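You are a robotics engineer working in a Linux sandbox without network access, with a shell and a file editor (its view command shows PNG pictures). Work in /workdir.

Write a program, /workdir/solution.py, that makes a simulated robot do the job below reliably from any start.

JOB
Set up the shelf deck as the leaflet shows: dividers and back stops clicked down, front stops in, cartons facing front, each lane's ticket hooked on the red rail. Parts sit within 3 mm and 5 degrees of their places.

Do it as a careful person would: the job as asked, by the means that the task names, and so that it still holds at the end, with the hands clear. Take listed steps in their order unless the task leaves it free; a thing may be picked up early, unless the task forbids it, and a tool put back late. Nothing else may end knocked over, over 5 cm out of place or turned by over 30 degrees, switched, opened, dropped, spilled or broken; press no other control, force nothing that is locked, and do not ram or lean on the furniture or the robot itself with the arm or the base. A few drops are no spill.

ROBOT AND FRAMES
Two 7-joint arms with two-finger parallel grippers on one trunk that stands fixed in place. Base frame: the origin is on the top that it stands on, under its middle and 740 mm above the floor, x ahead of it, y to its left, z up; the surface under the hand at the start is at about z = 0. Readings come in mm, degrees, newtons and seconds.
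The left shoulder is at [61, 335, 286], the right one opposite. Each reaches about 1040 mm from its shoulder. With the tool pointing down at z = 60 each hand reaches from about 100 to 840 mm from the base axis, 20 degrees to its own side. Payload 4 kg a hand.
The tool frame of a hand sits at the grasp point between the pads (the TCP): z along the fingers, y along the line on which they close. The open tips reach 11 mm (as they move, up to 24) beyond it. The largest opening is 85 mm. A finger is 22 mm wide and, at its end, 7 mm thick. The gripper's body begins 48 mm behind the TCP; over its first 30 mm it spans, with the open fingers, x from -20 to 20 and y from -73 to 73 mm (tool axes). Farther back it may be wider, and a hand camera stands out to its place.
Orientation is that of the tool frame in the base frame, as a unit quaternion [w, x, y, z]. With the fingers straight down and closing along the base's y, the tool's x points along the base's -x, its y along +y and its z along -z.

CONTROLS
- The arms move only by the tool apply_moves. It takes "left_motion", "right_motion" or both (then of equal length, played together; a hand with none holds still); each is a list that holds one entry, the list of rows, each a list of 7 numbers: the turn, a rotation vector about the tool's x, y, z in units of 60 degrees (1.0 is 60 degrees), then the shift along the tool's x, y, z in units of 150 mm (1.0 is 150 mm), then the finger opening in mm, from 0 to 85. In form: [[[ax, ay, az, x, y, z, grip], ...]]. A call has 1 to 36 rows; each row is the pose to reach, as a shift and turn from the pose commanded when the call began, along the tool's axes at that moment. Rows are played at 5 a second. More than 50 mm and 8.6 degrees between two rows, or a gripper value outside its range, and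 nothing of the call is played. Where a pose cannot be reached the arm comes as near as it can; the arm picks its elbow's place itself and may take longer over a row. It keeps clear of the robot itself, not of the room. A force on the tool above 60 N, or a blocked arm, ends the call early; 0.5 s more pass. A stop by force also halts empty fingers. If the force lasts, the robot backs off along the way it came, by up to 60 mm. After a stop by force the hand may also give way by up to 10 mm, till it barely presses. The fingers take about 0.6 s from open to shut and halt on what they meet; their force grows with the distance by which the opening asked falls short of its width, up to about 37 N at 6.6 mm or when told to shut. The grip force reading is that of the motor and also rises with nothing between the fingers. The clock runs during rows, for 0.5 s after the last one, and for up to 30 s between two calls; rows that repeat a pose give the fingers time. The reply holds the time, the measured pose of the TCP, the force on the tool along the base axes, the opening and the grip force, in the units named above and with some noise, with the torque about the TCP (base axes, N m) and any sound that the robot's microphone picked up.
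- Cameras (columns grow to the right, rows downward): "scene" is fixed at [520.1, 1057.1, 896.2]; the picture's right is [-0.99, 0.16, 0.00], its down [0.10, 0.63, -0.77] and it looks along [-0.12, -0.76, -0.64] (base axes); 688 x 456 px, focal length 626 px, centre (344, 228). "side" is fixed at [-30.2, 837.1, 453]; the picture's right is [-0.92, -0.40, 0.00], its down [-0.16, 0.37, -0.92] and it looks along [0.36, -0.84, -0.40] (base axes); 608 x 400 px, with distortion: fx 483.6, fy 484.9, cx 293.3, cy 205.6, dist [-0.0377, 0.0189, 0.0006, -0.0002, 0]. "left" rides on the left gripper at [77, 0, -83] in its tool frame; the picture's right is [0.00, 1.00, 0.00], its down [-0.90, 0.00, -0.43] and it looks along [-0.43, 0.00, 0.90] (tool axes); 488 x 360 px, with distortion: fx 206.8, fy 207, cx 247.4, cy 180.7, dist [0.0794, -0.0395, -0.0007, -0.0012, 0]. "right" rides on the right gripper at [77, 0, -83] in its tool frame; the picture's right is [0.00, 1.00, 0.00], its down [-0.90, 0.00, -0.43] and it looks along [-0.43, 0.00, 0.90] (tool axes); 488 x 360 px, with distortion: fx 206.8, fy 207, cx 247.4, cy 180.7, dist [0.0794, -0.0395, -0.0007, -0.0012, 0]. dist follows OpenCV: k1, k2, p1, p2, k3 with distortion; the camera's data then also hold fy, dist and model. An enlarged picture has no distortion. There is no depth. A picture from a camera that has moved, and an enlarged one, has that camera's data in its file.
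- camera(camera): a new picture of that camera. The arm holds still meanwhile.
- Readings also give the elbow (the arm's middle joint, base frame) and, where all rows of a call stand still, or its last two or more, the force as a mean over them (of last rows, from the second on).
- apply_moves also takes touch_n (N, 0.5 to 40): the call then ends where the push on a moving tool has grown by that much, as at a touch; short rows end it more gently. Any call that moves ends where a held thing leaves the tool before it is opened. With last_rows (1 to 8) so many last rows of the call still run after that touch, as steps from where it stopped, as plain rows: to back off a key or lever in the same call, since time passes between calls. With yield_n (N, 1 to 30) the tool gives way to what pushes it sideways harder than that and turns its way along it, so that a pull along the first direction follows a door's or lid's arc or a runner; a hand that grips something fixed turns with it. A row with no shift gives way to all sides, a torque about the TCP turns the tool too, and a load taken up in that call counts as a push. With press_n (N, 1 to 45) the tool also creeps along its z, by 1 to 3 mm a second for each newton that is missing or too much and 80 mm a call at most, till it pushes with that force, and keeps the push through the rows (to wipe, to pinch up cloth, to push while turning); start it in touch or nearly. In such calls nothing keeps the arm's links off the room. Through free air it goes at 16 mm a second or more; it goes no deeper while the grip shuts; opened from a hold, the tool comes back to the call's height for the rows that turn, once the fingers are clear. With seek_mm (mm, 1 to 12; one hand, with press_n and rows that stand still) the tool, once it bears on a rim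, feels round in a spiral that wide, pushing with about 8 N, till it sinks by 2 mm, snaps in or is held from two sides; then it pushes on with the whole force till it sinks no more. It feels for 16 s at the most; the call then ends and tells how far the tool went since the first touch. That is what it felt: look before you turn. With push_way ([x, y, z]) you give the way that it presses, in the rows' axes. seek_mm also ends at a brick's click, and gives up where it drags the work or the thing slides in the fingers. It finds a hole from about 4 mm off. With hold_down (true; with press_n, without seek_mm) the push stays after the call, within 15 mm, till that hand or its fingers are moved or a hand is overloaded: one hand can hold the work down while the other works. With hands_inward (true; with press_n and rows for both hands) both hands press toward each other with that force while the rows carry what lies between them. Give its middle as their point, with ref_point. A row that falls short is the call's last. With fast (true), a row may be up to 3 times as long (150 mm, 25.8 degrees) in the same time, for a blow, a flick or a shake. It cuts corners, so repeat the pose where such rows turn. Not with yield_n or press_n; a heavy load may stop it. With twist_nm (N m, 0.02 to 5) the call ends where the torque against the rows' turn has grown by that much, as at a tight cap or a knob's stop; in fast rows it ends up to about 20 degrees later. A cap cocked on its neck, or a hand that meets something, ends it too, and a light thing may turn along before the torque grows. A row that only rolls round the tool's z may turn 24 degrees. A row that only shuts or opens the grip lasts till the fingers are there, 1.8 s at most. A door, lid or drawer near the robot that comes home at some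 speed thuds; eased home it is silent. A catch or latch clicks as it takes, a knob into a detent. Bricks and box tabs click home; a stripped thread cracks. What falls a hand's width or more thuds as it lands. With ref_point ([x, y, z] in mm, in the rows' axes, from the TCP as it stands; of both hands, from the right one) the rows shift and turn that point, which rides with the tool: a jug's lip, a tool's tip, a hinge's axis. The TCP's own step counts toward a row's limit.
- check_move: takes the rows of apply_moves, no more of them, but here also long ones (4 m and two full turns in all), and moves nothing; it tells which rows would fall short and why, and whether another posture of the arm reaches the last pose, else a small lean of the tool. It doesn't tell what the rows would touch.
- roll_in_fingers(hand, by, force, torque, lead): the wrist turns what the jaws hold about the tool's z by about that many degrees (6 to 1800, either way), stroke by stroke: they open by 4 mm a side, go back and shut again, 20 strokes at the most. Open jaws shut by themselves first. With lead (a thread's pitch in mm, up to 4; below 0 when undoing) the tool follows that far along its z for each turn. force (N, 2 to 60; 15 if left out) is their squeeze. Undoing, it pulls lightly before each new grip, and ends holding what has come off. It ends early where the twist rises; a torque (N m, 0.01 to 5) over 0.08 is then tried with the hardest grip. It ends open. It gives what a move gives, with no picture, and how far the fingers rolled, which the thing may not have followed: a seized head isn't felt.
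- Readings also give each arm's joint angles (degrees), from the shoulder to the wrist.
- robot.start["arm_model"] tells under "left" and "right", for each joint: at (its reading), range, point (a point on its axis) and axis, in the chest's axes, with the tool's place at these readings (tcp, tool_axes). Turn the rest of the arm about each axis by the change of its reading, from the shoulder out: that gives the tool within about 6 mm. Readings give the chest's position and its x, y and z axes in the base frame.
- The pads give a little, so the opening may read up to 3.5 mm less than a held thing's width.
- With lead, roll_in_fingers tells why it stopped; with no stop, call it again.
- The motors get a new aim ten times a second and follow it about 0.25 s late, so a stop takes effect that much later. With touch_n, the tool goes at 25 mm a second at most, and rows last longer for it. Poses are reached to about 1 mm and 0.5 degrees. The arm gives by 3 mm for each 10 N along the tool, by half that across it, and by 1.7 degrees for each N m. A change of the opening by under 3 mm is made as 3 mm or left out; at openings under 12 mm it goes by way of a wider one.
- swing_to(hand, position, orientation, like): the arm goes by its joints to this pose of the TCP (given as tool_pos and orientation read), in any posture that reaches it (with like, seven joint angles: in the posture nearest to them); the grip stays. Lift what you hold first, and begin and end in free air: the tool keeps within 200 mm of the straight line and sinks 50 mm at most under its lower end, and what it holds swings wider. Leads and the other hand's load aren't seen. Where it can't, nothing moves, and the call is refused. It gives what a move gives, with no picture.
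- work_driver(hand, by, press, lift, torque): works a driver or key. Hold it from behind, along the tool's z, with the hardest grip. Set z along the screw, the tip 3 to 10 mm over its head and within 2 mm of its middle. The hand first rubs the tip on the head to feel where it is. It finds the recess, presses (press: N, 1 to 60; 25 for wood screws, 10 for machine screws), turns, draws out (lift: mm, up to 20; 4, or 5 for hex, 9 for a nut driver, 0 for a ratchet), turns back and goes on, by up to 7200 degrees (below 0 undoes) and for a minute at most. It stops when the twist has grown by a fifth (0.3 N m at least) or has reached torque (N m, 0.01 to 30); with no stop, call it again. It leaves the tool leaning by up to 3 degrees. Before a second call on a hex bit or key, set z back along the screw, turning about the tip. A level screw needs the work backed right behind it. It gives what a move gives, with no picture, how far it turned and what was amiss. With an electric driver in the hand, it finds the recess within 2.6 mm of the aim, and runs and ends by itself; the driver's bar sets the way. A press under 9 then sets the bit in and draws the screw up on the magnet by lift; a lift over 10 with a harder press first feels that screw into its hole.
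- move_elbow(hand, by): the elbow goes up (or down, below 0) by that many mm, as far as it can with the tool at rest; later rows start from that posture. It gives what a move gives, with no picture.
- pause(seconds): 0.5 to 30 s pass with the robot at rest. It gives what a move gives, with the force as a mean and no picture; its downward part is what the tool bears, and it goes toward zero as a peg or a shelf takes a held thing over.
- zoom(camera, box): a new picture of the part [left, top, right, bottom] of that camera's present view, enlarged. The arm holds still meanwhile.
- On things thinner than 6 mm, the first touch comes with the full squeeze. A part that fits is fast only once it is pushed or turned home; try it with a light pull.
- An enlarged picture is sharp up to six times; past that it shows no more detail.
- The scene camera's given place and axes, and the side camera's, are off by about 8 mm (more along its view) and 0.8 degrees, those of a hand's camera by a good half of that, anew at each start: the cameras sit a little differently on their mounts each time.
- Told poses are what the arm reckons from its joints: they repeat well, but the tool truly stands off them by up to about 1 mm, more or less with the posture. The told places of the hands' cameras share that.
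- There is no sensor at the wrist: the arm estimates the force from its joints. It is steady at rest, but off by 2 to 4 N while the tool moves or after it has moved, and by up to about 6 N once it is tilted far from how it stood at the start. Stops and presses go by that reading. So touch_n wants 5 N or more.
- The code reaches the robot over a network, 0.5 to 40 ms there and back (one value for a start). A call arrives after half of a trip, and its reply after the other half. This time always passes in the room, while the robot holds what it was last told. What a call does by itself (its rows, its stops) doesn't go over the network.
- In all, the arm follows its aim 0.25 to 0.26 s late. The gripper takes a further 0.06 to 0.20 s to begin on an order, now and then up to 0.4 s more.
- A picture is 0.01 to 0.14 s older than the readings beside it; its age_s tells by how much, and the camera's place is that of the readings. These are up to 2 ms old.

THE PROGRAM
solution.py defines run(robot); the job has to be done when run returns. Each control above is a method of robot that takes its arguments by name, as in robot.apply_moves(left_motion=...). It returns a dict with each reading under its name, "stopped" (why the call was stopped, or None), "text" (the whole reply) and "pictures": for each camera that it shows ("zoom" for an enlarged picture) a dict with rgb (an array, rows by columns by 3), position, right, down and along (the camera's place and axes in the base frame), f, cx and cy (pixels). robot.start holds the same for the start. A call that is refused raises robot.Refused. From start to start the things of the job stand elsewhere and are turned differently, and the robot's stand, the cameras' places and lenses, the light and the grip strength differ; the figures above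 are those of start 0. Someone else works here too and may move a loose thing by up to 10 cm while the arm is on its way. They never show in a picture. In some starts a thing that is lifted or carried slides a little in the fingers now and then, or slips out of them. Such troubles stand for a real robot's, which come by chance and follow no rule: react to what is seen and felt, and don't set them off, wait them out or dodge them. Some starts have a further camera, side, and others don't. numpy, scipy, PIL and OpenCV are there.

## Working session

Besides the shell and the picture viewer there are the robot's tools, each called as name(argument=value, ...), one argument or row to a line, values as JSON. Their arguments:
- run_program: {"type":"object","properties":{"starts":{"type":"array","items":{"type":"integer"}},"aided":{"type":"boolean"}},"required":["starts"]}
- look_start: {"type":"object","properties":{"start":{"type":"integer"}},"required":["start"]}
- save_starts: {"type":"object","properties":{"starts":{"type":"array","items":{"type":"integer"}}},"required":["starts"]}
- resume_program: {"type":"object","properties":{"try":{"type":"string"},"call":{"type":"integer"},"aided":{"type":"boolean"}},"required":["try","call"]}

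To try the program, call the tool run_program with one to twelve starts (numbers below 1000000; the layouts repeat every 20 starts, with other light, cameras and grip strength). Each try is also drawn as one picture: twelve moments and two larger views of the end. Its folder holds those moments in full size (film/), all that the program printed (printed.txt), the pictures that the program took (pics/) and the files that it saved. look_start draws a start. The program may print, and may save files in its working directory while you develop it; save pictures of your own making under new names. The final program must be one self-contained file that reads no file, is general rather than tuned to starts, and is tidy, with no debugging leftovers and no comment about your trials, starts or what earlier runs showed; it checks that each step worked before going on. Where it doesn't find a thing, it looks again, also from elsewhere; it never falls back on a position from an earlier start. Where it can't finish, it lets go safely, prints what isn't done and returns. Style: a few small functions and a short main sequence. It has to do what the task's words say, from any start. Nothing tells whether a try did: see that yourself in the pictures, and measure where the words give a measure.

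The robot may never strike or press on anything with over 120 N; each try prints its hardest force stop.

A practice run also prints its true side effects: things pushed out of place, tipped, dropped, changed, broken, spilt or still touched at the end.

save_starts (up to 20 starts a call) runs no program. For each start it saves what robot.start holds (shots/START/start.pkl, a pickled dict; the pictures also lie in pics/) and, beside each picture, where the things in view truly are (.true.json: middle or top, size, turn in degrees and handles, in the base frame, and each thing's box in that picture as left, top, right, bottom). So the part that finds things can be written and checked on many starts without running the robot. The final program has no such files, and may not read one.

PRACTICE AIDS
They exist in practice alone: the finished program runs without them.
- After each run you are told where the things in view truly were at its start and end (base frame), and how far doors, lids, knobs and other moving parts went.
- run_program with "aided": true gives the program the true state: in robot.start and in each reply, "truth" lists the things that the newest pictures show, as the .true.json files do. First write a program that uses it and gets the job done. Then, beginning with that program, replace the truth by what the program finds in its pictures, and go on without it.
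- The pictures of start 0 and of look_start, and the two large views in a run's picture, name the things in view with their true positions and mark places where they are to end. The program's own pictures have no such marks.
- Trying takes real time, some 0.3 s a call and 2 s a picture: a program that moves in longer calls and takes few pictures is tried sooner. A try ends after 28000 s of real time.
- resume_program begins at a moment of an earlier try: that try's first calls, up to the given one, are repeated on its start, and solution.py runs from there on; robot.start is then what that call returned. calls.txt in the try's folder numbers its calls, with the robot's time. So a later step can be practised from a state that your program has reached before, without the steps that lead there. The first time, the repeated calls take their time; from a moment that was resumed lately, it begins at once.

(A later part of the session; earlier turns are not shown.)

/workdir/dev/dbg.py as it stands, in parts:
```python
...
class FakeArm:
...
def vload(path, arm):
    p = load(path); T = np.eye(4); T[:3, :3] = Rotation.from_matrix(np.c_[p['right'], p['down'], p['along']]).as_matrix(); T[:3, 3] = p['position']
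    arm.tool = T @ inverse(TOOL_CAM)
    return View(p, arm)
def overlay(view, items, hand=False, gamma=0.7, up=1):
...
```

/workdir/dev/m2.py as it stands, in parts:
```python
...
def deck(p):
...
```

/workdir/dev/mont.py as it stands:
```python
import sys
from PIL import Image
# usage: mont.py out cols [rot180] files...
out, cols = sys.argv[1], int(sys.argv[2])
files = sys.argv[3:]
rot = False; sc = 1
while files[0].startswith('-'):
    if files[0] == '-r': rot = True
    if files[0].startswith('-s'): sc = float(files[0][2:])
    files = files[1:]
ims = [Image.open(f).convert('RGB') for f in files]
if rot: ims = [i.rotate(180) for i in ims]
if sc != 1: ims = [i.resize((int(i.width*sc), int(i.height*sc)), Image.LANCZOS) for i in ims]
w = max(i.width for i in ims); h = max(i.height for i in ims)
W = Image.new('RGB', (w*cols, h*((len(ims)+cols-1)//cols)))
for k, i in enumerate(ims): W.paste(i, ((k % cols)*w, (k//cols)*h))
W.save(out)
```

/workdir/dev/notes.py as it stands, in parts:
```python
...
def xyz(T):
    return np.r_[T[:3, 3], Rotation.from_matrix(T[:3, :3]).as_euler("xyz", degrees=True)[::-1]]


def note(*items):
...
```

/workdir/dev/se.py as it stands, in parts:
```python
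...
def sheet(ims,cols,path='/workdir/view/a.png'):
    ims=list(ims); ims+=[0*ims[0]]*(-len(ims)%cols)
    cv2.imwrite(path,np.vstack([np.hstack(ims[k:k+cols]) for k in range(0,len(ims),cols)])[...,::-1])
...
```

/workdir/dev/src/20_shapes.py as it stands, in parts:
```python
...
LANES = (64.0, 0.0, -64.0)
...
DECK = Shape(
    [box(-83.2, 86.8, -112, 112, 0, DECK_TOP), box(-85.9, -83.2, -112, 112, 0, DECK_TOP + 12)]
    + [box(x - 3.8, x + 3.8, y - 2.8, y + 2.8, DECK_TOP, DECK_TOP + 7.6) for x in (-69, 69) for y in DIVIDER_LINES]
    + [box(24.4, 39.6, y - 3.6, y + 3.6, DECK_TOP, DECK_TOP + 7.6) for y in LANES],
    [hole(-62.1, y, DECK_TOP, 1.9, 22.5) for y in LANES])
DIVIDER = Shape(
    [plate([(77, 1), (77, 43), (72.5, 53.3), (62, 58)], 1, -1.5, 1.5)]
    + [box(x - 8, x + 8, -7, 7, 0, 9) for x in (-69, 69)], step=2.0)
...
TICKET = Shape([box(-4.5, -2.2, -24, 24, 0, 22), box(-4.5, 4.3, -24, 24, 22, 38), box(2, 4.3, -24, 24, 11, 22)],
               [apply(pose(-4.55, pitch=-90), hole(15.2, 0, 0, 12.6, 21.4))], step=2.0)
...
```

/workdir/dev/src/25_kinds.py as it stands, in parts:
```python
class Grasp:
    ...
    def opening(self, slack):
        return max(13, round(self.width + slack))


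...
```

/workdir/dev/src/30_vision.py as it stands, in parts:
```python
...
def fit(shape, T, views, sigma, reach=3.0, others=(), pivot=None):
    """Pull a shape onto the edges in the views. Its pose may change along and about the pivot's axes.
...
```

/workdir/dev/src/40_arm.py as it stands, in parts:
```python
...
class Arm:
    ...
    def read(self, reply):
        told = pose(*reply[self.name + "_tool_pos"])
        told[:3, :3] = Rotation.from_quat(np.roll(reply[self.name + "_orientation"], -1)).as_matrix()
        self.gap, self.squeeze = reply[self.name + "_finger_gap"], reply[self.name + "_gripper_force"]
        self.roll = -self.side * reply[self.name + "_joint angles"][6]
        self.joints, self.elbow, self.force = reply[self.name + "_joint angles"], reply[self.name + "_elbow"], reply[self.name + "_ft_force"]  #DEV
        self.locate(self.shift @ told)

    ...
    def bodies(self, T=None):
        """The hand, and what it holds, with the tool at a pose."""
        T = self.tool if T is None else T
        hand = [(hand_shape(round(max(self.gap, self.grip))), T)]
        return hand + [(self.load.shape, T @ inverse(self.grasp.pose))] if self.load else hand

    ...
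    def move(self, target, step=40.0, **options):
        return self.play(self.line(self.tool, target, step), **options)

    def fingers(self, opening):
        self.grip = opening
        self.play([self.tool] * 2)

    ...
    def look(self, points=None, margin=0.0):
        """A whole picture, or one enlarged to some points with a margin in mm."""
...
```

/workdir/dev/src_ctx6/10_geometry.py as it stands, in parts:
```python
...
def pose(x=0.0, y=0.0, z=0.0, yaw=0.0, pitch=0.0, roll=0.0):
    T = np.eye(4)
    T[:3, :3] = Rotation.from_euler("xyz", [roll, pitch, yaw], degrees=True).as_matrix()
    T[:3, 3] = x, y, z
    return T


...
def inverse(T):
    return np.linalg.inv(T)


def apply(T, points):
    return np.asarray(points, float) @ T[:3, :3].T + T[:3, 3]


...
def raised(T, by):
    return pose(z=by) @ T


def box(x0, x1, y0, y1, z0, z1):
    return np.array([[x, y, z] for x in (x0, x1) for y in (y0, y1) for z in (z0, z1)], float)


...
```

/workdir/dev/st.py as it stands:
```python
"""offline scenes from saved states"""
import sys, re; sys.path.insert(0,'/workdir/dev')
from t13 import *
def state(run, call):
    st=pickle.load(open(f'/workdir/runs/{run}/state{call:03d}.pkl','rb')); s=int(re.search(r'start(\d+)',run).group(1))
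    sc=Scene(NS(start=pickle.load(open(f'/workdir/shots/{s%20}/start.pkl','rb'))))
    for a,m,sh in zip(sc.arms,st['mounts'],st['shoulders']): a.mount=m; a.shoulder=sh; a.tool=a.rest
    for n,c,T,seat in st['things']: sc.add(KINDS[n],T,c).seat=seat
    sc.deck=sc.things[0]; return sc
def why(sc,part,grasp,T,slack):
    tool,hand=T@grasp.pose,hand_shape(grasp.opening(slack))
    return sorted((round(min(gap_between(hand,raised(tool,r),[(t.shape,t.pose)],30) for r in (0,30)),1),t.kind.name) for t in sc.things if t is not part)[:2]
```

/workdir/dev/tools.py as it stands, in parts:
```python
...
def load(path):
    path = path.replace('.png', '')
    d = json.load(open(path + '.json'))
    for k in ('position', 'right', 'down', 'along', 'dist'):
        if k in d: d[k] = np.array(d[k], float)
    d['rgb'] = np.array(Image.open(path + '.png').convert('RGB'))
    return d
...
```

View /workdir/view/a.png

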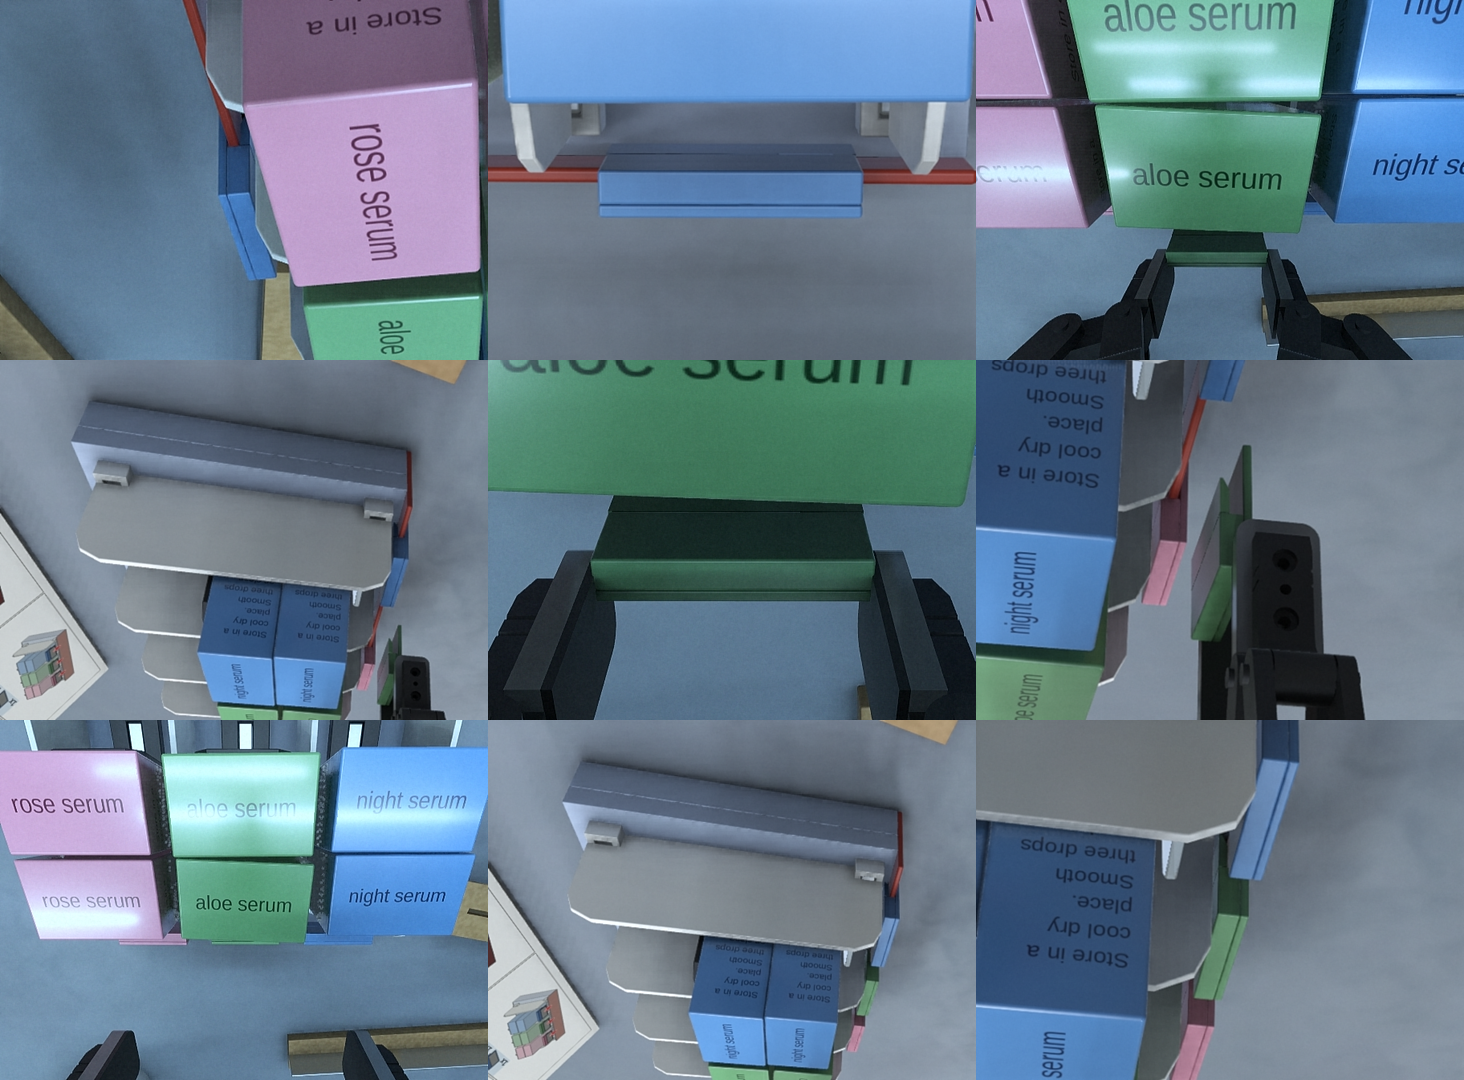

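```bash
cd /workdir && cat > dev/t38.py <<'EOF'
from sv import *
run=sys.argv[1]; d=f'/workdir/runs/{run}'
last=int(sorted(glob.glob(d+'/state*.pkl'),key=lambda f:int(re.findall(r'(\d+)\.pkl',f)[0]))[-1].split('state')[-1][:-4])
sc=state(run,last)
arms={a.name:FakeArm(a.mount) for a in sc.arms}
ims=[]
for spec in sys.argv[2:]:
    n,side=spec.split(':')
    v=vload(f'{d}/pics/{n}_zoom.png',arms[{'l':'left','r':'right'}[side]])
    D,q=fit(DECK,sc.deck.pose,[v],(2,2,0.3,0,0,0.3),3,sc.bodies(sc.deck)); out=[]; items=[(DECK,D,(255,0,255))]
    if q==0: D=sc.deck.pose
    for y in LANES:
        seat=D@pose(-84.5,y,24); T,qq=fit(TICKET,seat,[v],(1,3,0.3,0.3,0.3,1),4,[b for b in sc.bodies() if b[0] is not TICKET]); out.append(f'{(inverse(seat)@T)[1,3]:.1f}({qq:.2f})'); items.append((TICKET,T))
    print(spec,xyz(D)[[0,1,3]],round(q,2),*out); ims.append(overlay(v,items))
sheet(ims,'/workdir/view/a.png',3)
EOF
python3 dev/t38.py 021_start47 1037:r 1057:r 1059:r 1066:r 1068:r; grep -n "apply_moves" runs/021_start47/calls.txt | sed -n '/^100[0-9]/p'; python3 - <<'EOF'
import cv2, numpy as np
P='/workdir/runs/021_start47/pics/'
a,b=[cv2.imread(P+f'{n}_zoom.png') for n in (1057,1066)]
import json
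for n in (1057,1066): print({k:v for k,v in json.load(open(P+f'{n}_zoom.json')).items() if k in('position','f','cx','cy')})
c=[cv2.resize(i[80:330,340:470],None,fx=4,fy=4,interpolation=cv2.INTER_CUBIC) for i in (a,b)]
cv2.imwrite('/workdir/view/b.png',np.hstack(c))
EOF
```

```text
1037:r [352.45 169.9    0.12] 0.86 0.0(0.00) -1.3(0.42) -0.3(1.00)
1057:r [350.78 170.49   0.18] 0.75 -0.9(0.91) -2.9(0.51) -0.1(0.77)
1059:r [350.81 169.43   0.11] 0.62 -0.5(0.95) 0.2(0.43) 0.2(0.30)
1066:r [350.82 170.46   0.19] 0.67 1.4(0.91) 0.6(0.44) -0.3(0.92)
1068:r [351.5  169.44   0.11] 0.0 1.2(0.79) 1.4(0.87) 0.3(0.91)
1005:1005 1327.8 s apply_moves
1006:1006 1329.1 s apply_moves
1007:1007 1330.8 s apply_moves
1008:1008 1332.4 s apply_moves
{'position': [312.6, -125.5, 242.3], 'f': 507.1, 'cx': 388.9, 'cy': 300.0}
{'position': [312.9, -125.6, 242.3], 'f': 506.8, 'cx': 391.1, 'cy': 300.1}
```

View /workdir/view/b.png

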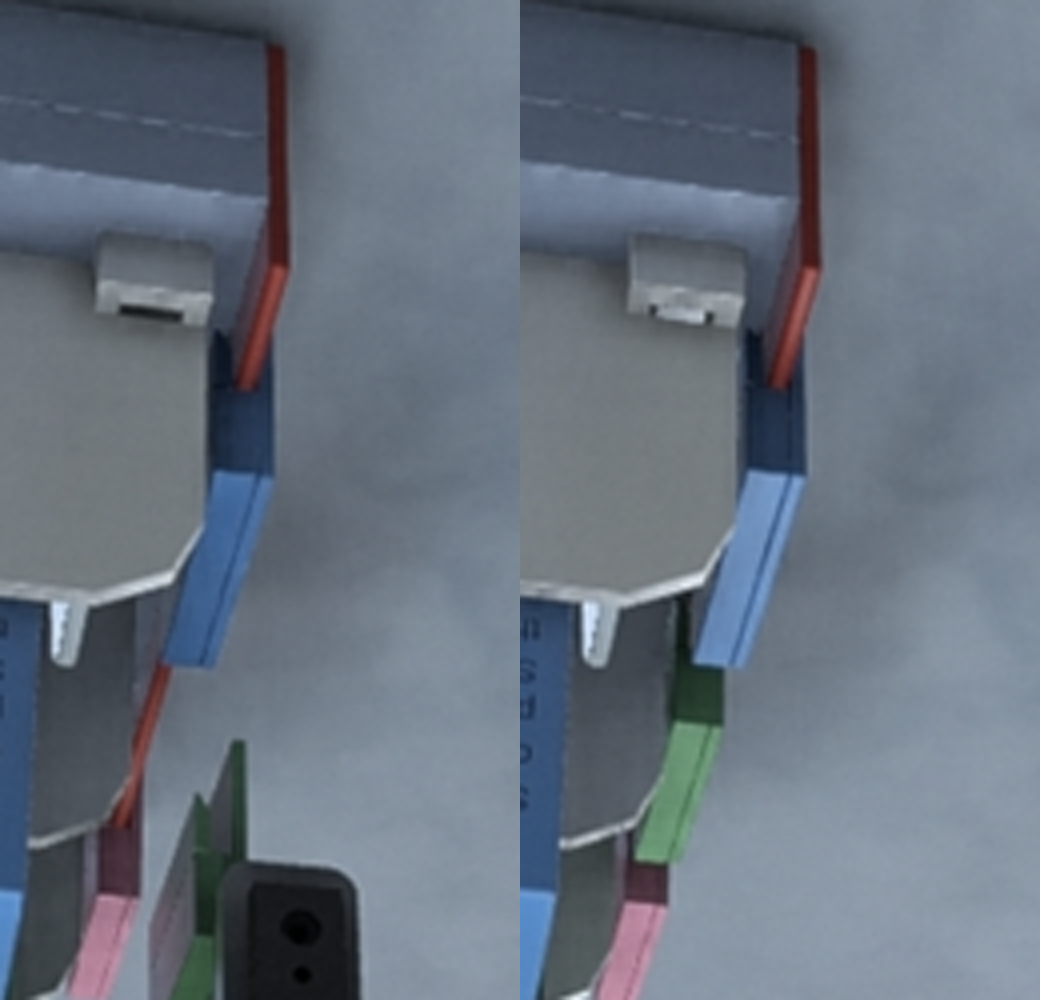

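```bash
cd /workdir && cat dev/resume.py | cut -c1-220; cat dev/build.sh; ls dev/*.py | tr '\n' ' '; ls runs/021_start47/state* | tail -4; cat dev/devhead.py 2>/dev/null | cut -c1-200
```

```text
"""resume.py RUN_DIR CALL [extra.py]: builds solution.py so that it goes on from the state saved at that call"""
import sys, pickle, subprocess, base64, re
run, call = sys.argv[1], int(sys.argv[2])
st = pickle.load(open(f'/workdir/runs/{run}/state{call:03d}.pkl', 'rb'))
for l in st['lens']: l['rgb'] = l['rgb'].shape
s = int(re.search(r'start(\d+)', run).group(1))
start = pickle.load(open(f'/workdir/shots/{s % 20}/start.pkl', 'rb'))
st['model'] = {k: start[k] for k in ('arm_model', 'chest position')}
open('/workdir/dev/_resume.py', 'w').write(f'''
import base64
_ST = _pickle.loads(base64.b64decode({base64.b64encode(pickle.dumps(st))!r}))
_run = run
def survey(scene):
    kinds = {{k.name: k for k in globals().values() if isinstance(k, Kind)}}
    for a, m, e, s in zip(scene.arms, _ST["mounts"], _ST["eyes"], _ST["shoulders"]):
        a.mount, a.eye, a.shoulder = m, e, s
    for a, s in zip(scene.arms, _ST["shifts"]):
        a.correct(s)
    for n, c, T, seat in _ST["things"]:
        scene.add(kinds[n], T, c).seat = seat
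    scene.deck = scene.things[0]
    return _ST["lanes"]
def run(robot):
    reply = robot.pause(seconds=0.5)
    for l in _ST["lens"]: l["rgb"] = np.zeros(l["rgb"], np.uint8)
    robot.start = dict(reply, pictures=dict(zip(("left", "right"), _ST["lens"])), **_ST["model"])
    _STATE["calls"] = {call} + 1
    _run(robot)
''')
subprocess.run(['sh', '/workdir/dev/build.sh', 'dev/_resume.py'] + sys.argv[3:])
#!/bin/sh
# build.sh [final] [extra.py ...]: concatenates the program's parts into solution.py; "final" drops the lines marked #DEV
cd /workdir
python3 - "$@" <<'PY'
import glob, sys
args = sys.argv[1:]
final = args[:1] == ["final"]
files = sorted(glob.glob("dev/src/*.py")) + ([] if final else ["dev/notes.py"]) + args[final:]
text = "\n\n\n".join(open(f).read().strip("\n") for f in files) + "\n"
if final:
    text = "".join(line for line in text.splitlines(True) if "#DEV" not in line)
compile(text, "solution.py", "exec")
open("solution.py", "w").write(text)
print(len(text.splitlines()), "lines")
PY
dev/_resume.py dev/data.py dev/dbg.py dev/drops.py dev/ev.py dev/ex1.py dev/ex2.py dev/ex3.py dev/ex4.py dev/ex5.py dev/ex6.py dev/fitdev.py dev/force_drag.py dev/lib0.py dev/lint.py dev/m1.py dev/m2.py dev/m3.py dev/m4.py dev/mont.py dev/notes.py dev/probe1.py dev/resume.py dev/se.py dev/st.py dev/sub.py dev/sum.py dev/sv.py dev/t1.py dev/t10.py dev/t11.py dev/t12.py dev/t13.py dev/t14.py dev/t15.py dev/t16.py dev/t17.py dev/t18.py dev/t19.py dev/t2.py dev/t20.py dev/t21.py dev/t22.py dev/t23.py dev/t24.py dev/t25.py dev/t26.py dev/t27.py dev/t28.py dev/t29.py dev/t3.py dev/t30.py dev/t31.py dev/t32.py dev/t33.py dev/t34.py dev/t35.py dev/t36.py dev/t37.py dev/t38.py dev/t4.py dev/t5.py dev/t6.py dev/t7.py dev/t8.py dev/t9.py dev/tools.py runs/021_start47/state900.pkl
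runs/021_start47/state929.pkl
runs/021_start47/state955.pkl
runs/021_start47/state981.pkl
```

```bash
cd /workdir && cat dev/notes.py | cut -c1-200; cat > dev/ex7.py <<'EOF'
_put = put
def put(scene, arm, place):
    global release
    def snap(label):
        pts = apply(scene.deck.pose, box(-100, -70, -95, 95, 20, 70))
        v = arm.other.look(pts, 5)
        cv2.imwrite(f"x_{label}.png", v.rgb[..., ::-1])
        note("SNAP", label, arm.gap, arm.tool, arm.force)
    def rel(a, slack):
        snap("1touch")
        opening, a.load = a.grasp.opening(slack), None
        a.fingers(opening)
        snap("2open")
        a.move(raised(a.tool, 4), 4)
        snap("3up4")
        a.move(raised(a.tool, 20), 4)
        snap("4up24")
        a.move(raised(a.tool, -24), 4)
        snap("5down")
        for o in (57, 61, 65, 69):
            a.fingers(o)
            snap(f"6o{o}")
        raise SystemExit
    release = rel
    _mh = measure_hold
    def mh(s, a):
        _mh(s, a); snap("0hover")
    globals()["measure_hold"] = mh
    _put(scene, arm, place)
_run2 = run
def run(robot):
    try: _run2(robot)
    except SystemExit: pass
EOF
python3 dev/resume.py 021_start47 981 dev/ex7.py
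```

```text
import time as _time, pickle as _pickle, warnings as _warnings
_warnings.filterwarnings('ignore', 'Gimbal')
_T0 = _time.time()
_STATE = {"clock": 0.0, "calls": 0}


def xyz(T):
    return np.r_[T[:3, 3], Rotation.from_matrix(T[:3, :3]).as_euler("xyz", degrees=True)[::-1]]


def note(*items):
    def show(v):
        if isinstance(v, np.ndarray) and v.shape == (4, 4):
            v = xyz(v)
        if isinstance(v, (np.ndarray, tuple, list)):
            return "[" + " ".join(show(a) for a in v) + "]"
        return "%.2f" % v if isinstance(v, (float, np.floating)) and abs(v) < 3 else "%.1f" % v if isinstance(v, (float, np.floating)) else str(v)
    with open("log.txt", "a") as f:
        f.write("%4d c%-3d %5.1f " % (_time.time() - _T0, _STATE["calls"], _STATE["clock"]) + " ".join(show(v) for v in items).replace("\n", " | ") + "\n")


def shot(name, views, items):
    ims = []
    for view in views:
        im = np.ascontiguousarray((255 * (view.rgb / 255.) ** 0.8).astype(np.uint8))
        for shape, T in items:
            ok = shape.seen_from(apply(inverse(T), view.camera[:3, 3]))
            for u, v in np.rint(view.project(apply(T, shape.points[ok]))).astype(int):
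                if 0 <= u < im.shape[1] and 0 <= v < im.shape[0]:
                    im[v, u] = (255, 255, 0) if shape is not DECK else (255, 0, 255)
        ims.append(cv2.resize(im, (488, 360)))
    cv2.imwrite("s%03d_%s.jpg" % (_STATE["calls"], name.replace(" ", "")), np.hstack(ims)[..., ::-1], [cv2.IMWRITE_JPEG_QUALITY, 92])


class Counted:
    """Counts the calls to the robot."""

    def __init__(self, robot):
        self.robot, self.start, self.Refused = robot, robot.start, robot.Refused

    def __getattr__(self, name):
        def call(**arguments):
            _STATE["calls"] += 1
            reply = getattr(self.robot, name)(**arguments)
            _STATE["clock"] = reply.get("clock", _STATE["clock"])
            if reply.get("heard"):
                note("   heard", reply["heard"])
            if reply.get("stopped") and "as much as was asked" not in reply["stopped"]:
                note("   STOPPED", reply["stopped"][:300])
            if name == "check_move" and "fall short" in reply["text"]:
                note("   check:", reply["text"][:260])
            return reply
        return call


def keep(scene):
    """Saves what a resumed run needs."""
    state = dict(mounts=[a.mount for a in scene.arms], lens=[a.lens for a in scene.arms], eyes=[a.eye for a in scene.arms], shoulders=[a.shoulder for a in scene.arms],
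                 shifts=[a.shift for a in scene.arms], things=[(t.kind.name, t.colour, t.pose, t.seat) for t in scene.things], lanes=getattr(scene, "lanes", None))
    _pickle.dump(state, open("state%03d.pkl" % _STATE["calls"], "wb"))


def stash(scene, thing, views):
    """Saves a search for offline work."""
    data = dict(thing=(thing.kind.name, thing.colour, thing.pose), things=[(t.kind.name, t.colour, t.pose, t.seat) for t in scene.things],
                views=[dict(f=v.f, centre=v.centre, png=cv2.imencode(".png", v.rgb)[1], valid=cv2.imencode(".png", v.valid)[1], camera=v.camera,
                            tools=[T for _, T in v.hands], gaps=[v.arm.gap, v.arm.other.gap]) for v in views])
    _pickle.dump(data, open("search%03d.pkl" % _STATE["calls"], "wb"))
1993 lines
```

resume_program(
  try="021_start47",
  call=981,
)

```text
start 47: the program ran to its end; ended at 1342 s after 43 calls; force stops 0; side effects: none; picture: runs/023_start47/film.png
truly, at the start (base frame, mm): front stop middle [273.0, -34.0, 28.0], turned -100.0 degrees; serum carton middle [345.0, -116.0, 50.0], turned -101.0 degrees; serum carton middle [572.0, -105.0, 50.0], turned -100.0 degrees; price ticket middle [127.0, 12.0, 39.0], turned -86.0 degrees; front stop middle [259.0, -111.0, 28.0], turned -100.0 degrees; serum carton middle [376.0, 1.0, 50.0], turned -76.0 degrees; serum carton middle [453.0, -183.0, 50.0], turned -105.0 degrees; price ticket middle [133.0, -65.0, 39.0], turned -86.0 degrees; front stop middle [245.0, -188.0, 28.0], turned -100.0 degrees; serum carton middle [434.0, 10.0, 50.0], turned -90.0 degrees; serum carton middle [435.0, -74.0, 50.0], turned -90.0 degrees; price ticket middle [121.0, 90.0, 39.0], turned -86.0 degrees; lane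 divider middle [320.0, 356.0, 29.0], turned -91.0 degrees; lane divider middle [298.0, 399.0, 29.0], turned -90.0 degrees; lane divider middle [345.0, 459.0, 29.0], turned -93.0 degrees; lane divider middle [317.0, 527.0, 29.0], turned -72.0 degrees
truly, at the end (base frame, mm): front stop middle [291.0, 234.0, 45.0], turned -90.0 degrees; serum carton middle [311.0, 234.0, 84.0], turned -90.0 degrees; serum carton middle [347.0, 234.0, 84.0], turned -90.0 degrees; price ticket middle [269.0, 240.0, 43.0], turned -91.0 degrees; front stop middle [291.0, 170.0, 45.0], turned -90.0 degrees; serum carton middle [346.0, 170.0, 84.0], turned -89.0 degrees; serum carton middle [311.0, 169.0, 84.0], turned -92.0 degrees; price ticket middle [269.0, 170.0, 43.0], turned -90.0 degrees; front stop middle [290.0, 106.0, 45.0], turned -90.0 degrees; serum carton middle [348.0, 107.0, 84.0], turned -90.0 degrees; serum carton middle [313.0, 105.0, 84.0], turned -90.0 degrees; price ticket middle [269.0, 100.0, 43.0], turned -90.0 degrees; lane divider middle [353.0, 74.0, 63.0], turned -90.0 degrees; lane divider middle [353.0, 138.0, 63.0], turned -90.0 degrees; lane divider middle [353.0, 202.0, 63.0], turned -90.0 degrees; lane divider middle [353.0, 266.0, 63.0], turned -90.0 degrees
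```

```bash
cd /workdir; grep -E "SNAP|touch|hold|anchor" runs/023_start47/log.txt | cut -c1-200; python3 dev/mont.py view/a.png 3 runs/023_start47/x_*.png
```

```text
1166 c1002 1324.7    anchor left 0.00 0 [0.00 0.00 0.00] [-0.91 -0.18 0.29]
1167 c1002 1324.7    anchor right 0.95 139 [0.00 -0.05 0.08] [-0.66 -0.43 0.33]
1172 c1004 1324.7   hold 2 0.89 [0.30 -0.01 -0.81 -0.02 -0.07 0.05]
1173 c1005 1324.7 SNAP 0hover 48.0 [250.4 169.6 112.0 0.23 -0.46 179.7] [-0.10 -0.40 1.70]
1179 c1007 1329.6   touch 0.81 [-0.04 -0.03] [-1.00 0.70 3.8]
1179 c1008 1329.6 SNAP 1touch 48.0 [259.5 170.0 73.1 0.23 -0.11 -179.9] [-1.00 0.70 3.8]
1181 c1010 1331.0 SNAP 2open 53.2 [259.5 170.0 73.1 0.23 -0.11 -179.9] [-0.50 0.60 3.1]
1183 c1012 1332.2 SNAP 3up4 53.2 [259.4 170.1 76.9 0.23 -0.11 -179.9] [0.00 0.60 -0.40]
1185 c1014 1334.2 SNAP 4up24 53.2 [259.4 169.7 97.1 0.23 -0.11 -179.9] [-1.30 1.00 -1.20]
1187 c1016 1336.4 SNAP 5down 53.2 [259.7 170.0 72.8 0.23 -0.11 -179.9] [-0.30 0.50 3.2]
1188 c1018 1337.8 SNAP 6o57 57.2 [259.7 170.0 72.8 0.23 -0.11 -179.9] [-0.20 0.60 3.1]
1190 c1020 1339.2 SNAP 6o61 61.2 [259.7 170.0 72.8 0.23 -0.11 -179.9] [-0.30 0.50 3.2]
1192 c1022 1340.6 SNAP 6o65 65.2 [259.7 170.0 72.8 0.23 -0.11 -179.9] [-0.20 0.50 3.2]
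1193 c1024 1342.0 SNAP 6o69 69.2 [259.8 170.0 72.7 0.23 -0.11 -179.9] [-0.30 0.50 3.2]
```

View /workdir/view/a.png

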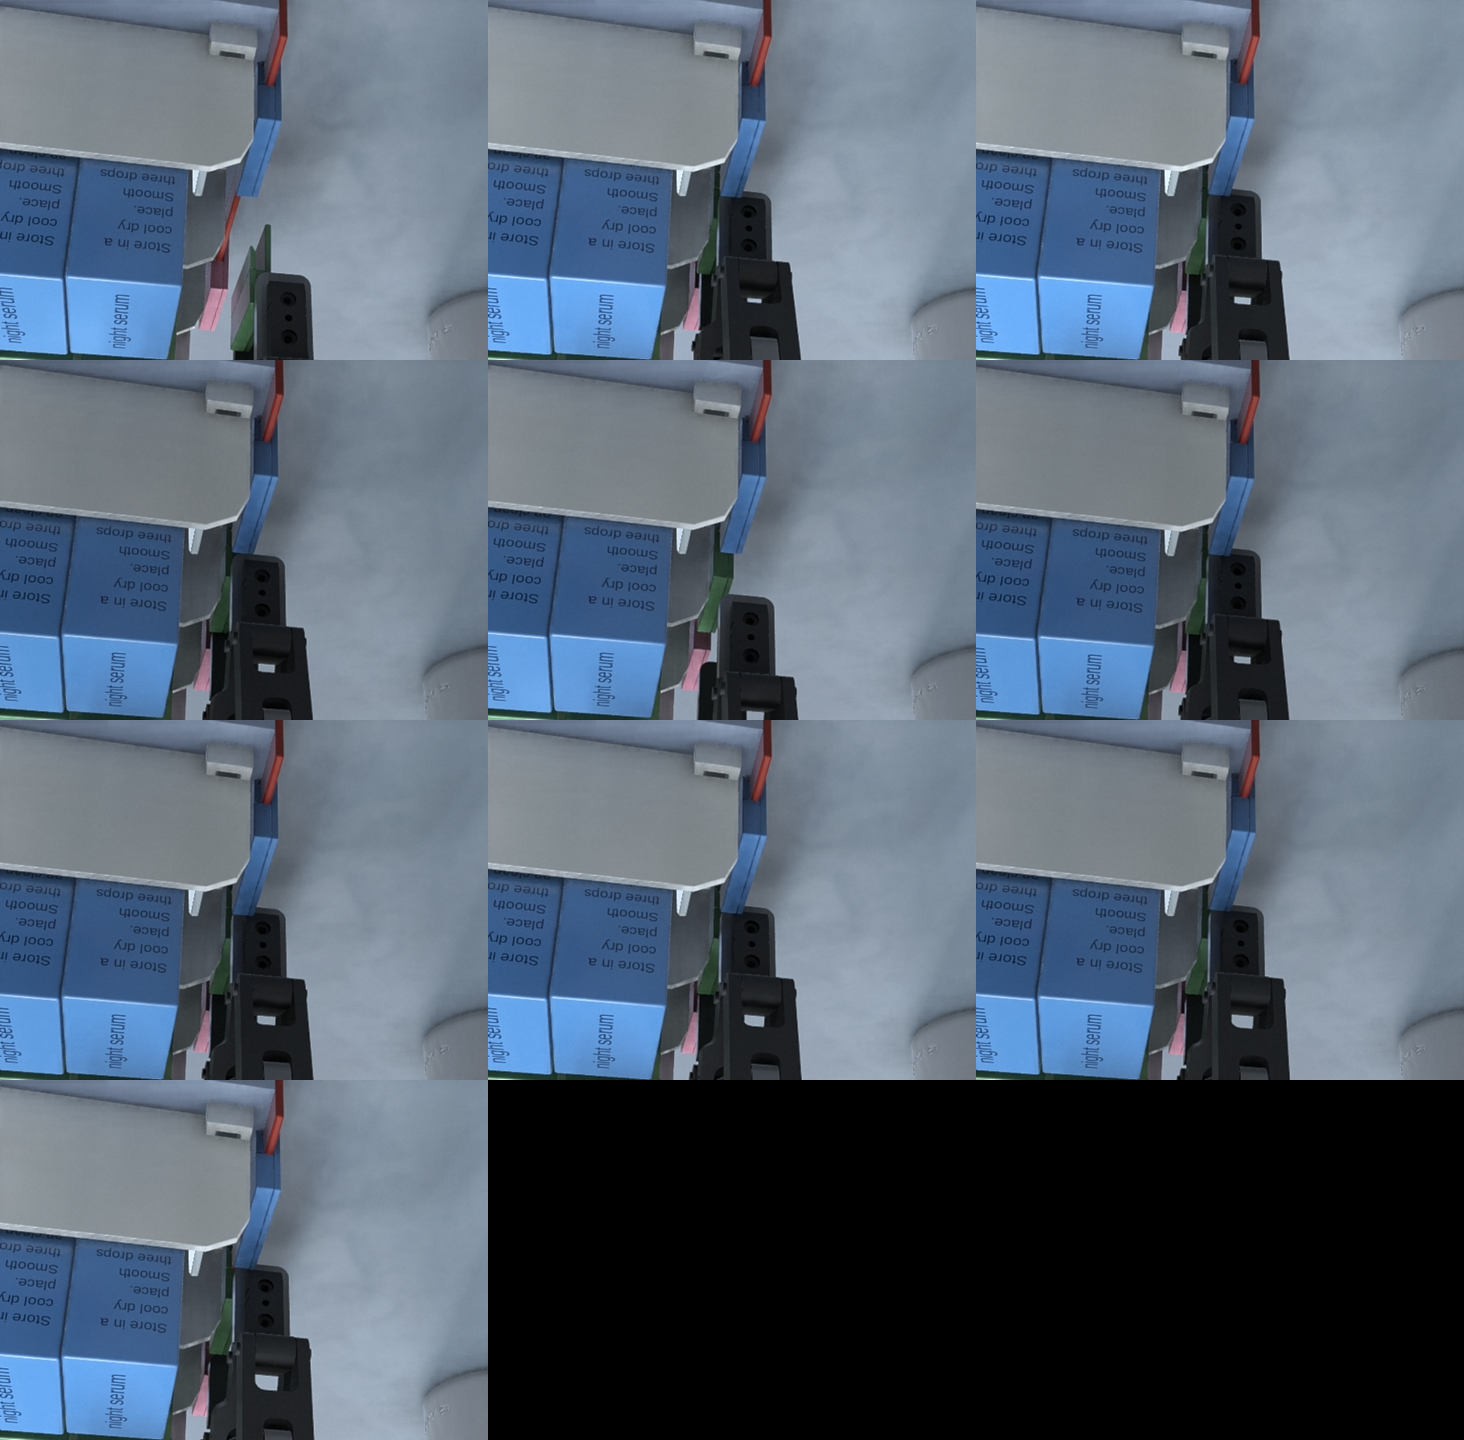

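```bash
cd /workdir && cat > dev/t39.py <<'EOF'
from sv import *
run='023_start47'; d=f'/workdir/runs/{run}'
sc=state('021_start47',981)
arms={a.name:FakeArm(a.mount) for a in sc.arms}
fs=sorted(glob.glob(d+'/pics/*_zoom.png'),key=lambda f:int(f.split('/')[-1].split('_')[0]))[-10:]
ims=[]
for f in fs:
    v=vload(f,arms['right']); D=pose(350.8,170.5,0,0.18); out=[]; items=[]
    V,qq=fit(DIVIDER,D@pose(0,-96,34),[v],(2,2,0.3,0,0,0),3); out.append(f'div {V[0,3]:.1f} {V[1,3]:.1f}({qq:.2f})'); items.append((DIVIDER,V))
    for y in (-64,):
        for y0 in (0,-3,-6):
            seat=D@pose(-84.5,y+y0,24); T,qq=fit(TICKET,seat,[v],(1,3,0.1,0.1,0.1,1),2,[(DIVIDER,V)]); out.append(f'{T[0,3]:.1f} {T[1,3]:.1f} {T[2,3]:.1f}({qq:.2f})')
    print(f[-12:],*out,sep=' | '); ims.append(cv2.resize(v.rgb[60:340,190:330],None,fx=2,fy=2,interpolation=cv2.INTER_CUBIC))
sheet(ims,'/workdir/view/a.png',5)
EOF
python3 dev/t39.py
```

```text
062_zoom.png | div 352.0 74.5(0.54) | 267.0 105.9 24.0(0.41) | 267.0 104.0 24.0(0.34) | 267.0 99.8 24.0(0.34)
065_zoom.png | div 351.9 74.5(0.50) | 266.9 105.9 24.0(0.48) | 267.0 104.5 24.0(0.42) | 266.8 101.3 24.0(0.42)
067_zoom.png | div 352.0 74.4(0.50) | 267.0 105.0 24.0(0.50) | 267.1 104.8 24.0(0.50) | 267.1 99.8 24.0(0.42)
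069_zoom.png | div 351.8 74.5(0.51) | 267.1 105.0 24.0(0.53) | 267.0 104.8 24.0(0.50) | 267.0 99.8 24.0(0.37)
071_zoom.png | div 351.8 74.5(0.53) | 266.9 105.0 24.0(0.43) | 267.0 104.8 24.0(0.42) | 266.9 100.7 24.0(0.31)
073_zoom.png | div 352.0 74.5(0.50) | 267.0 105.0 24.0(0.53) | 267.1 104.8 24.0(0.52) | 267.0 99.4 24.0(0.43)
075_zoom.png | div 351.9 74.5(0.52) | 266.9 105.0 24.0(0.46) | 267.0 104.8 24.0(0.49) | 267.1 99.7 24.0(0.42)
077_zoom.png | div 351.7 74.5(0.52) | 267.0 103.7 24.0(0.52) | 267.1 103.3 24.0(0.57) | 267.0 99.7 24.0(0.39)
079_zoom.png | div 351.5 74.5(0.50) | 267.1 106.0 24.0(0.41) | 267.1 102.1 24.0(0.51) | 267.2 101.6 24.0(0.50)
082_zoom.png | div 351.2 74.5(0.49) | 267.5 107.5 24.0(0.60) | 266.9 102.1 24.0(0.35) | 267.0 100.2 24.0(0.45)
```

View /workdir/view/a.png

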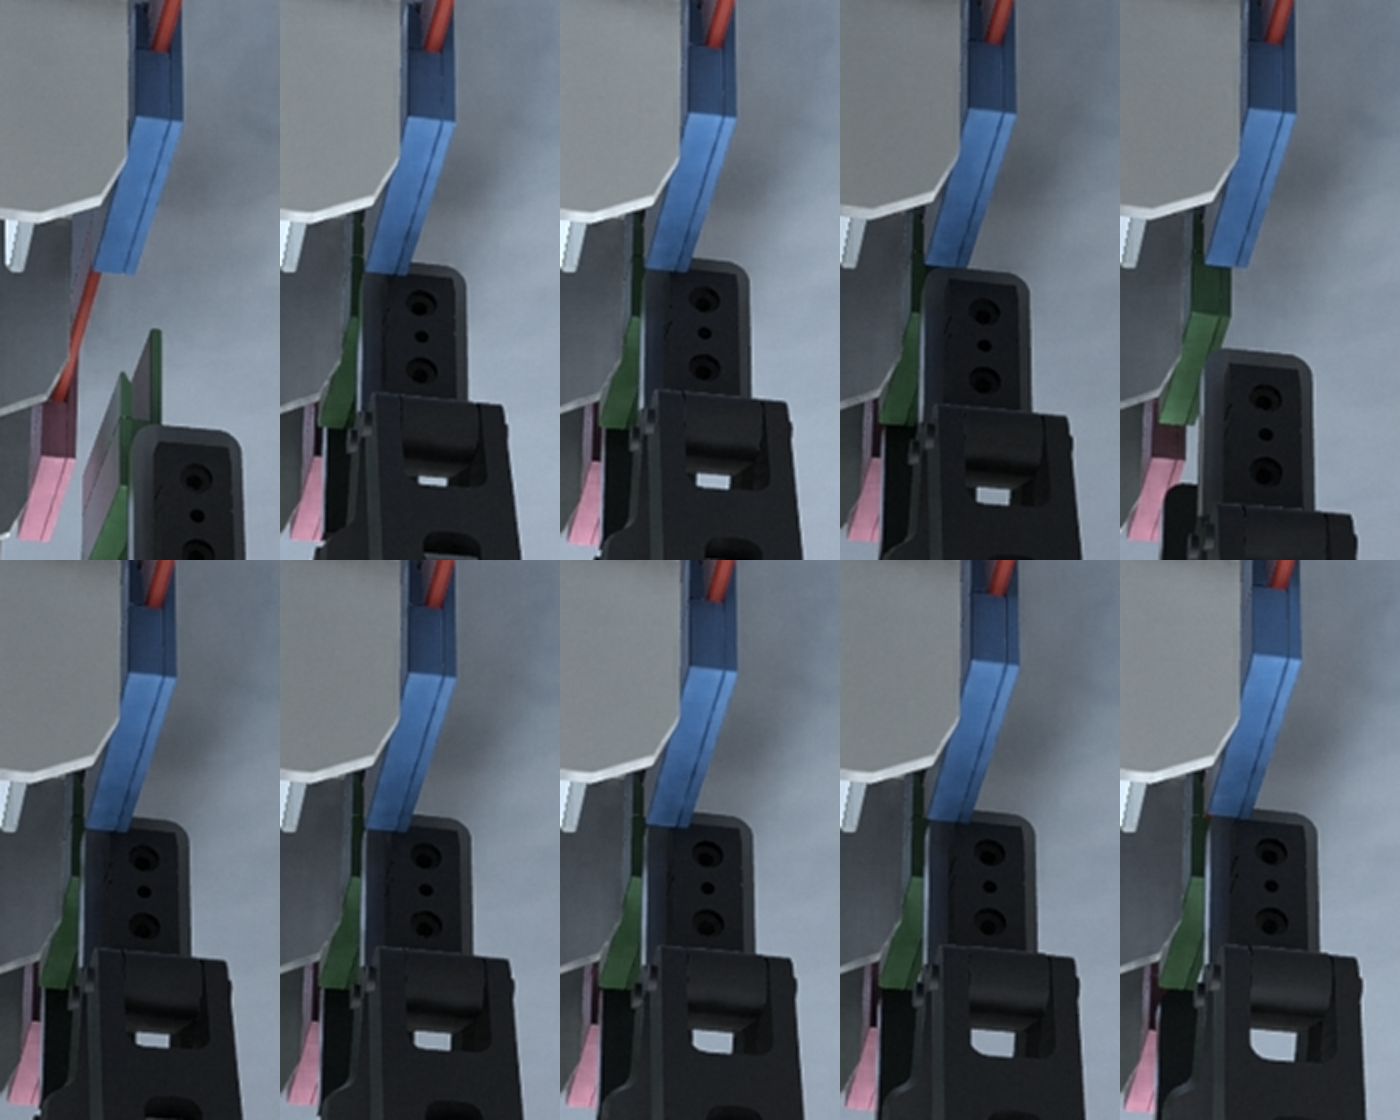

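```bash
cd /workdir && cat > dev/ex7.py <<'EOF'
_put = put
def put(scene, arm, place):
    global release
    def snap(label):
        pts = apply(scene.deck.pose, box(-100, -70, -95, 95, 20, 70))
        v = arm.other.look(pts, 5)
        out = []
        for y in (-64, 0, 64):
            seat = scene.deck.pose @ pose(-84.5, y, 24)
            T, q = fit(TICKET, seat, [v], (1, 3, 0.1, 0.1, 0.1, 1), 2.5, [b for b in scene.bodies() if b[0] is not TICKET])
            out += [round(T[1, 3], 1), q]
        note("SNAP", label, arm.gap, arm.squeeze, arm.tool, arm.force, out)
    def rel(a, slack):
        snap("1touch")
        a.load = None
        for o in OPENINGS:
            a.fingers(o)
            snap(f"o{o}")
        a.move(raised(a.tool, 24), 8)
        snap("4up24")
        a.move(raised(a.tool, 100), 30)
        snap("4up124")
        raise SystemExit
    release = rel
    _mh = measure_hold
    def mh(s, a):
        _mh(s, a); snap("0hover")
    globals()["measure_hold"] = mh
    _put(scene, arm, place)
_run2 = run
def run(robot):
    try: _run2(robot)
    except SystemExit: pass
OPENINGS = (44, 47.5, 51)
EOF
python3 dev/resume.py 021_start47 981 dev/ex7.py
```

```text
1994 lines
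```

resume_program(
  try="021_start47",
  call=981,
)

```text
start 47: the program ran to its end; ended at 1337 s after 37 calls; force stops 0; side effects: none; picture: runs/024_start47/film.png
truly, at the start (base frame, mm): front stop middle [273.0, -34.0, 28.0], turned -100.0 degrees; serum carton middle [345.0, -116.0, 50.0], turned -101.0 degrees; serum carton middle [572.0, -105.0, 50.0], turned -100.0 degrees; price ticket middle [127.0, 12.0, 39.0], turned -86.0 degrees; front stop middle [259.0, -111.0, 28.0], turned -100.0 degrees; serum carton middle [376.0, 1.0, 50.0], turned -76.0 degrees; serum carton middle [453.0, -183.0, 50.0], turned -105.0 degrees; price ticket middle [133.0, -65.0, 39.0], turned -86.0 degrees; front stop middle [245.0, -188.0, 28.0], turned -100.0 degrees; serum carton middle [434.0, 10.0, 50.0], turned -90.0 degrees; serum carton middle [435.0, -74.0, 50.0], turned -90.0 degrees; price ticket middle [121.0, 90.0, 39.0], turned -86.0 degrees; lane divider middle [320.0, 356.0, 29.0], turned -91.0 degrees; lane divider middle [298.0, 399.0, 29.0], turned -90.0 degrees; lane divider middle [345.0, 459.0, 29.0], turned -93.0 degrees; lane divider middle [317.0, 527.0, 29.0], turned -72.0 degrees
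truly, at the end (base frame, mm): front stop middle [291.0, 234.0, 45.0], turned -90.0 degrees; serum carton middle [311.0, 234.0, 84.0], turned -90.0 degrees; serum carton middle [347.0, 234.0, 84.0], turned -90.0 degrees; price ticket middle [268.0, 236.0, 43.0], turned -90.0 degrees; front stop middle [291.0, 170.0, 45.0], turned -90.0 degrees; serum carton middle [346.0, 170.0, 84.0], turned -89.0 degrees; serum carton middle [311.0, 169.0, 84.0], turned -92.0 degrees; price ticket middle [269.0, 170.0, 43.0], turned -90.0 degrees; front stop middle [290.0, 106.0, 45.0], turned -90.0 degrees; serum carton middle [348.0, 107.0, 84.0], turned -90.0 degrees; serum carton middle [313.0, 105.0, 84.0], turned -90.0 degrees; price ticket middle [269.0, 104.0, 43.0], turned -90.0 degrees; lane divider middle [353.0, 74.0, 63.0], turned -90.0 degrees; lane divider middle [353.0, 138.0, 63.0], turned -90.0 degrees; lane divider middle [353.0, 202.0, 63.0], turned -90.0 degrees; lane divider middle [353.0, 266.0, 63.0], turned -90.0 degrees
```

```bash
cd /workdir; grep -E "SNAP|touch" runs/024_start47/log.txt | cut -c1-200
```

```text
  35 c1005 1324.2 SNAP 0hover 48.0 37.1 [248.0 169.6 112.2 0.46 0.00 179.9] [0.60 0.20 1.90] [105.8 0.89 170.1 0.21 233.1 0.78]
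  42 c1007 1329.0   touch 0.74 [0.45 -0.25] [-0.90 1.40 2.70]
  43 c1008 1329.0 SNAP 1touch 48.0 37.8 [258.9 169.8 72.5 -0.12 0.80 179.9] [-0.90 1.40 2.70] [105.8 0.91 170.6 0.69 234.2 0.64]
  46 c1010 1330.4 SNAP o44 48.0 19.7 [258.9 169.8 72.4 -0.12 0.80 179.9] [-0.50 1.40 2.20] [105.7 0.94 170.5 0.69 234.2 0.67]
  50 c1012 1332.2 SNAP o47.5 48.0 2.10 [258.8 169.8 72.4 -0.12 0.80 179.9] [-0.40 1.30 2.20] [104.0 0.90 169.6 0.73 234.9 0.76]
  52 c1014 1333.6 SNAP o51 50.8 0.00 [258.8 169.8 72.3 -0.12 0.80 179.9] [-0.40 1.30 2.20] [103.8 0.85 169.6 0.71 234.9 0.73]
  54 c1016 1335.4 SNAP 4up24 50.8 0.10 [258.7 169.5 96.2 -0.12 0.80 179.9] [0.30 1.30 -1.40] [104.1 0.85 169.6 0.74 235.0 0.73]
  56 c1018 1337.2 SNAP 4up124 50.8 0.00 [258.3 169.5 196.8 -0.12 0.80 179.9] [-0.60 0.10 -0.70] [103.8 0.81 169.6 0.80 235.0 0.73]
```

```bash
cd /workdir && python3 - <<'EOF'
s=open('dev/ex7.py').read()
s=s.replace('''        a.move(raised(a.tool, 24), 8)
''','''        T0 = a.tool
        for dy in SIDE:
            a.move(pose(y=-dy) @ T0, 1)
            snap(f"dy{dy}")
        a.move(raised(a.tool, 24), 8)
''').replace("OPENINGS = (44, 47.5, 51)","OPENINGS = (51,)\nSIDE = (2, 4, 6, 8, 10, 12)")
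open('dev/ex7.py','w').write(s)
EOF
python3 dev/resume.py 021_start47 981 dev/ex7.py
```

```text
1999 lines
```

resume_program(
  try="021_start47",
  call=981,
)

```text
start 47: the program ran to its end; ended at 1348 s after 47 calls; force stops 0; side effects: none; picture: runs/025_start47/film.png
truly, at the start (base frame, mm): front stop middle [273.0, -34.0, 28.0], turned -100.0 degrees; serum carton middle [345.0, -116.0, 50.0], turned -101.0 degrees; serum carton middle [572.0, -105.0, 50.0], turned -100.0 degrees; price ticket middle [127.0, 12.0, 39.0], turned -86.0 degrees; front stop middle [259.0, -111.0, 28.0], turned -100.0 degrees; serum carton middle [376.0, 1.0, 50.0], turned -76.0 degrees; serum carton middle [453.0, -183.0, 50.0], turned -105.0 degrees; price ticket middle [133.0, -65.0, 39.0], turned -86.0 degrees; front stop middle [245.0, -188.0, 28.0], turned -100.0 degrees; serum carton middle [434.0, 10.0, 50.0], turned -90.0 degrees; serum carton middle [435.0, -74.0, 50.0], turned -90.0 degrees; price ticket middle [121.0, 90.0, 39.0], turned -86.0 degrees; lane divider middle [320.0, 356.0, 29.0], turned -91.0 degrees; lane divider middle [298.0, 399.0, 29.0], turned -90.0 degrees; lane divider middle [345.0, 459.0, 29.0], turned -93.0 degrees; lane divider middle [317.0, 527.0, 29.0], turned -72.0 degrees
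truly, at the end (base frame, mm): front stop middle [291.0, 234.0, 45.0], turned -90.0 degrees; serum carton middle [311.0, 234.0, 84.0], turned -90.0 degrees; serum carton middle [347.0, 234.0, 84.0], turned -90.0 degrees; price ticket middle [269.0, 237.0, 43.0], turned -90.0 degrees; front stop middle [291.0, 170.0, 45.0], turned -90.0 degrees; serum carton middle [346.0, 170.0, 84.0], turned -89.0 degrees; serum carton middle [311.0, 169.0, 84.0], turned -92.0 degrees; price ticket middle [269.0, 160.0, 43.0], turned -91.0 degrees; front stop middle [290.0, 106.0, 45.0], turned -90.0 degrees; serum carton middle [348.0, 107.0, 84.0], turned -90.0 degrees; serum carton middle [313.0, 105.0, 84.0], turned -90.0 degrees; price ticket middle [269.0, 102.0, 43.0], turned -90.0 degrees; lane divider middle [353.0, 74.0, 63.0], turned -90.0 degrees; lane divider middle [353.0, 138.0, 63.0], turned -90.0 degrees; lane divider middle [353.0, 202.0, 63.0], turned -90.0 degrees; lane divider middle [353.0, 266.0, 63.0], turned -90.0 degrees
```

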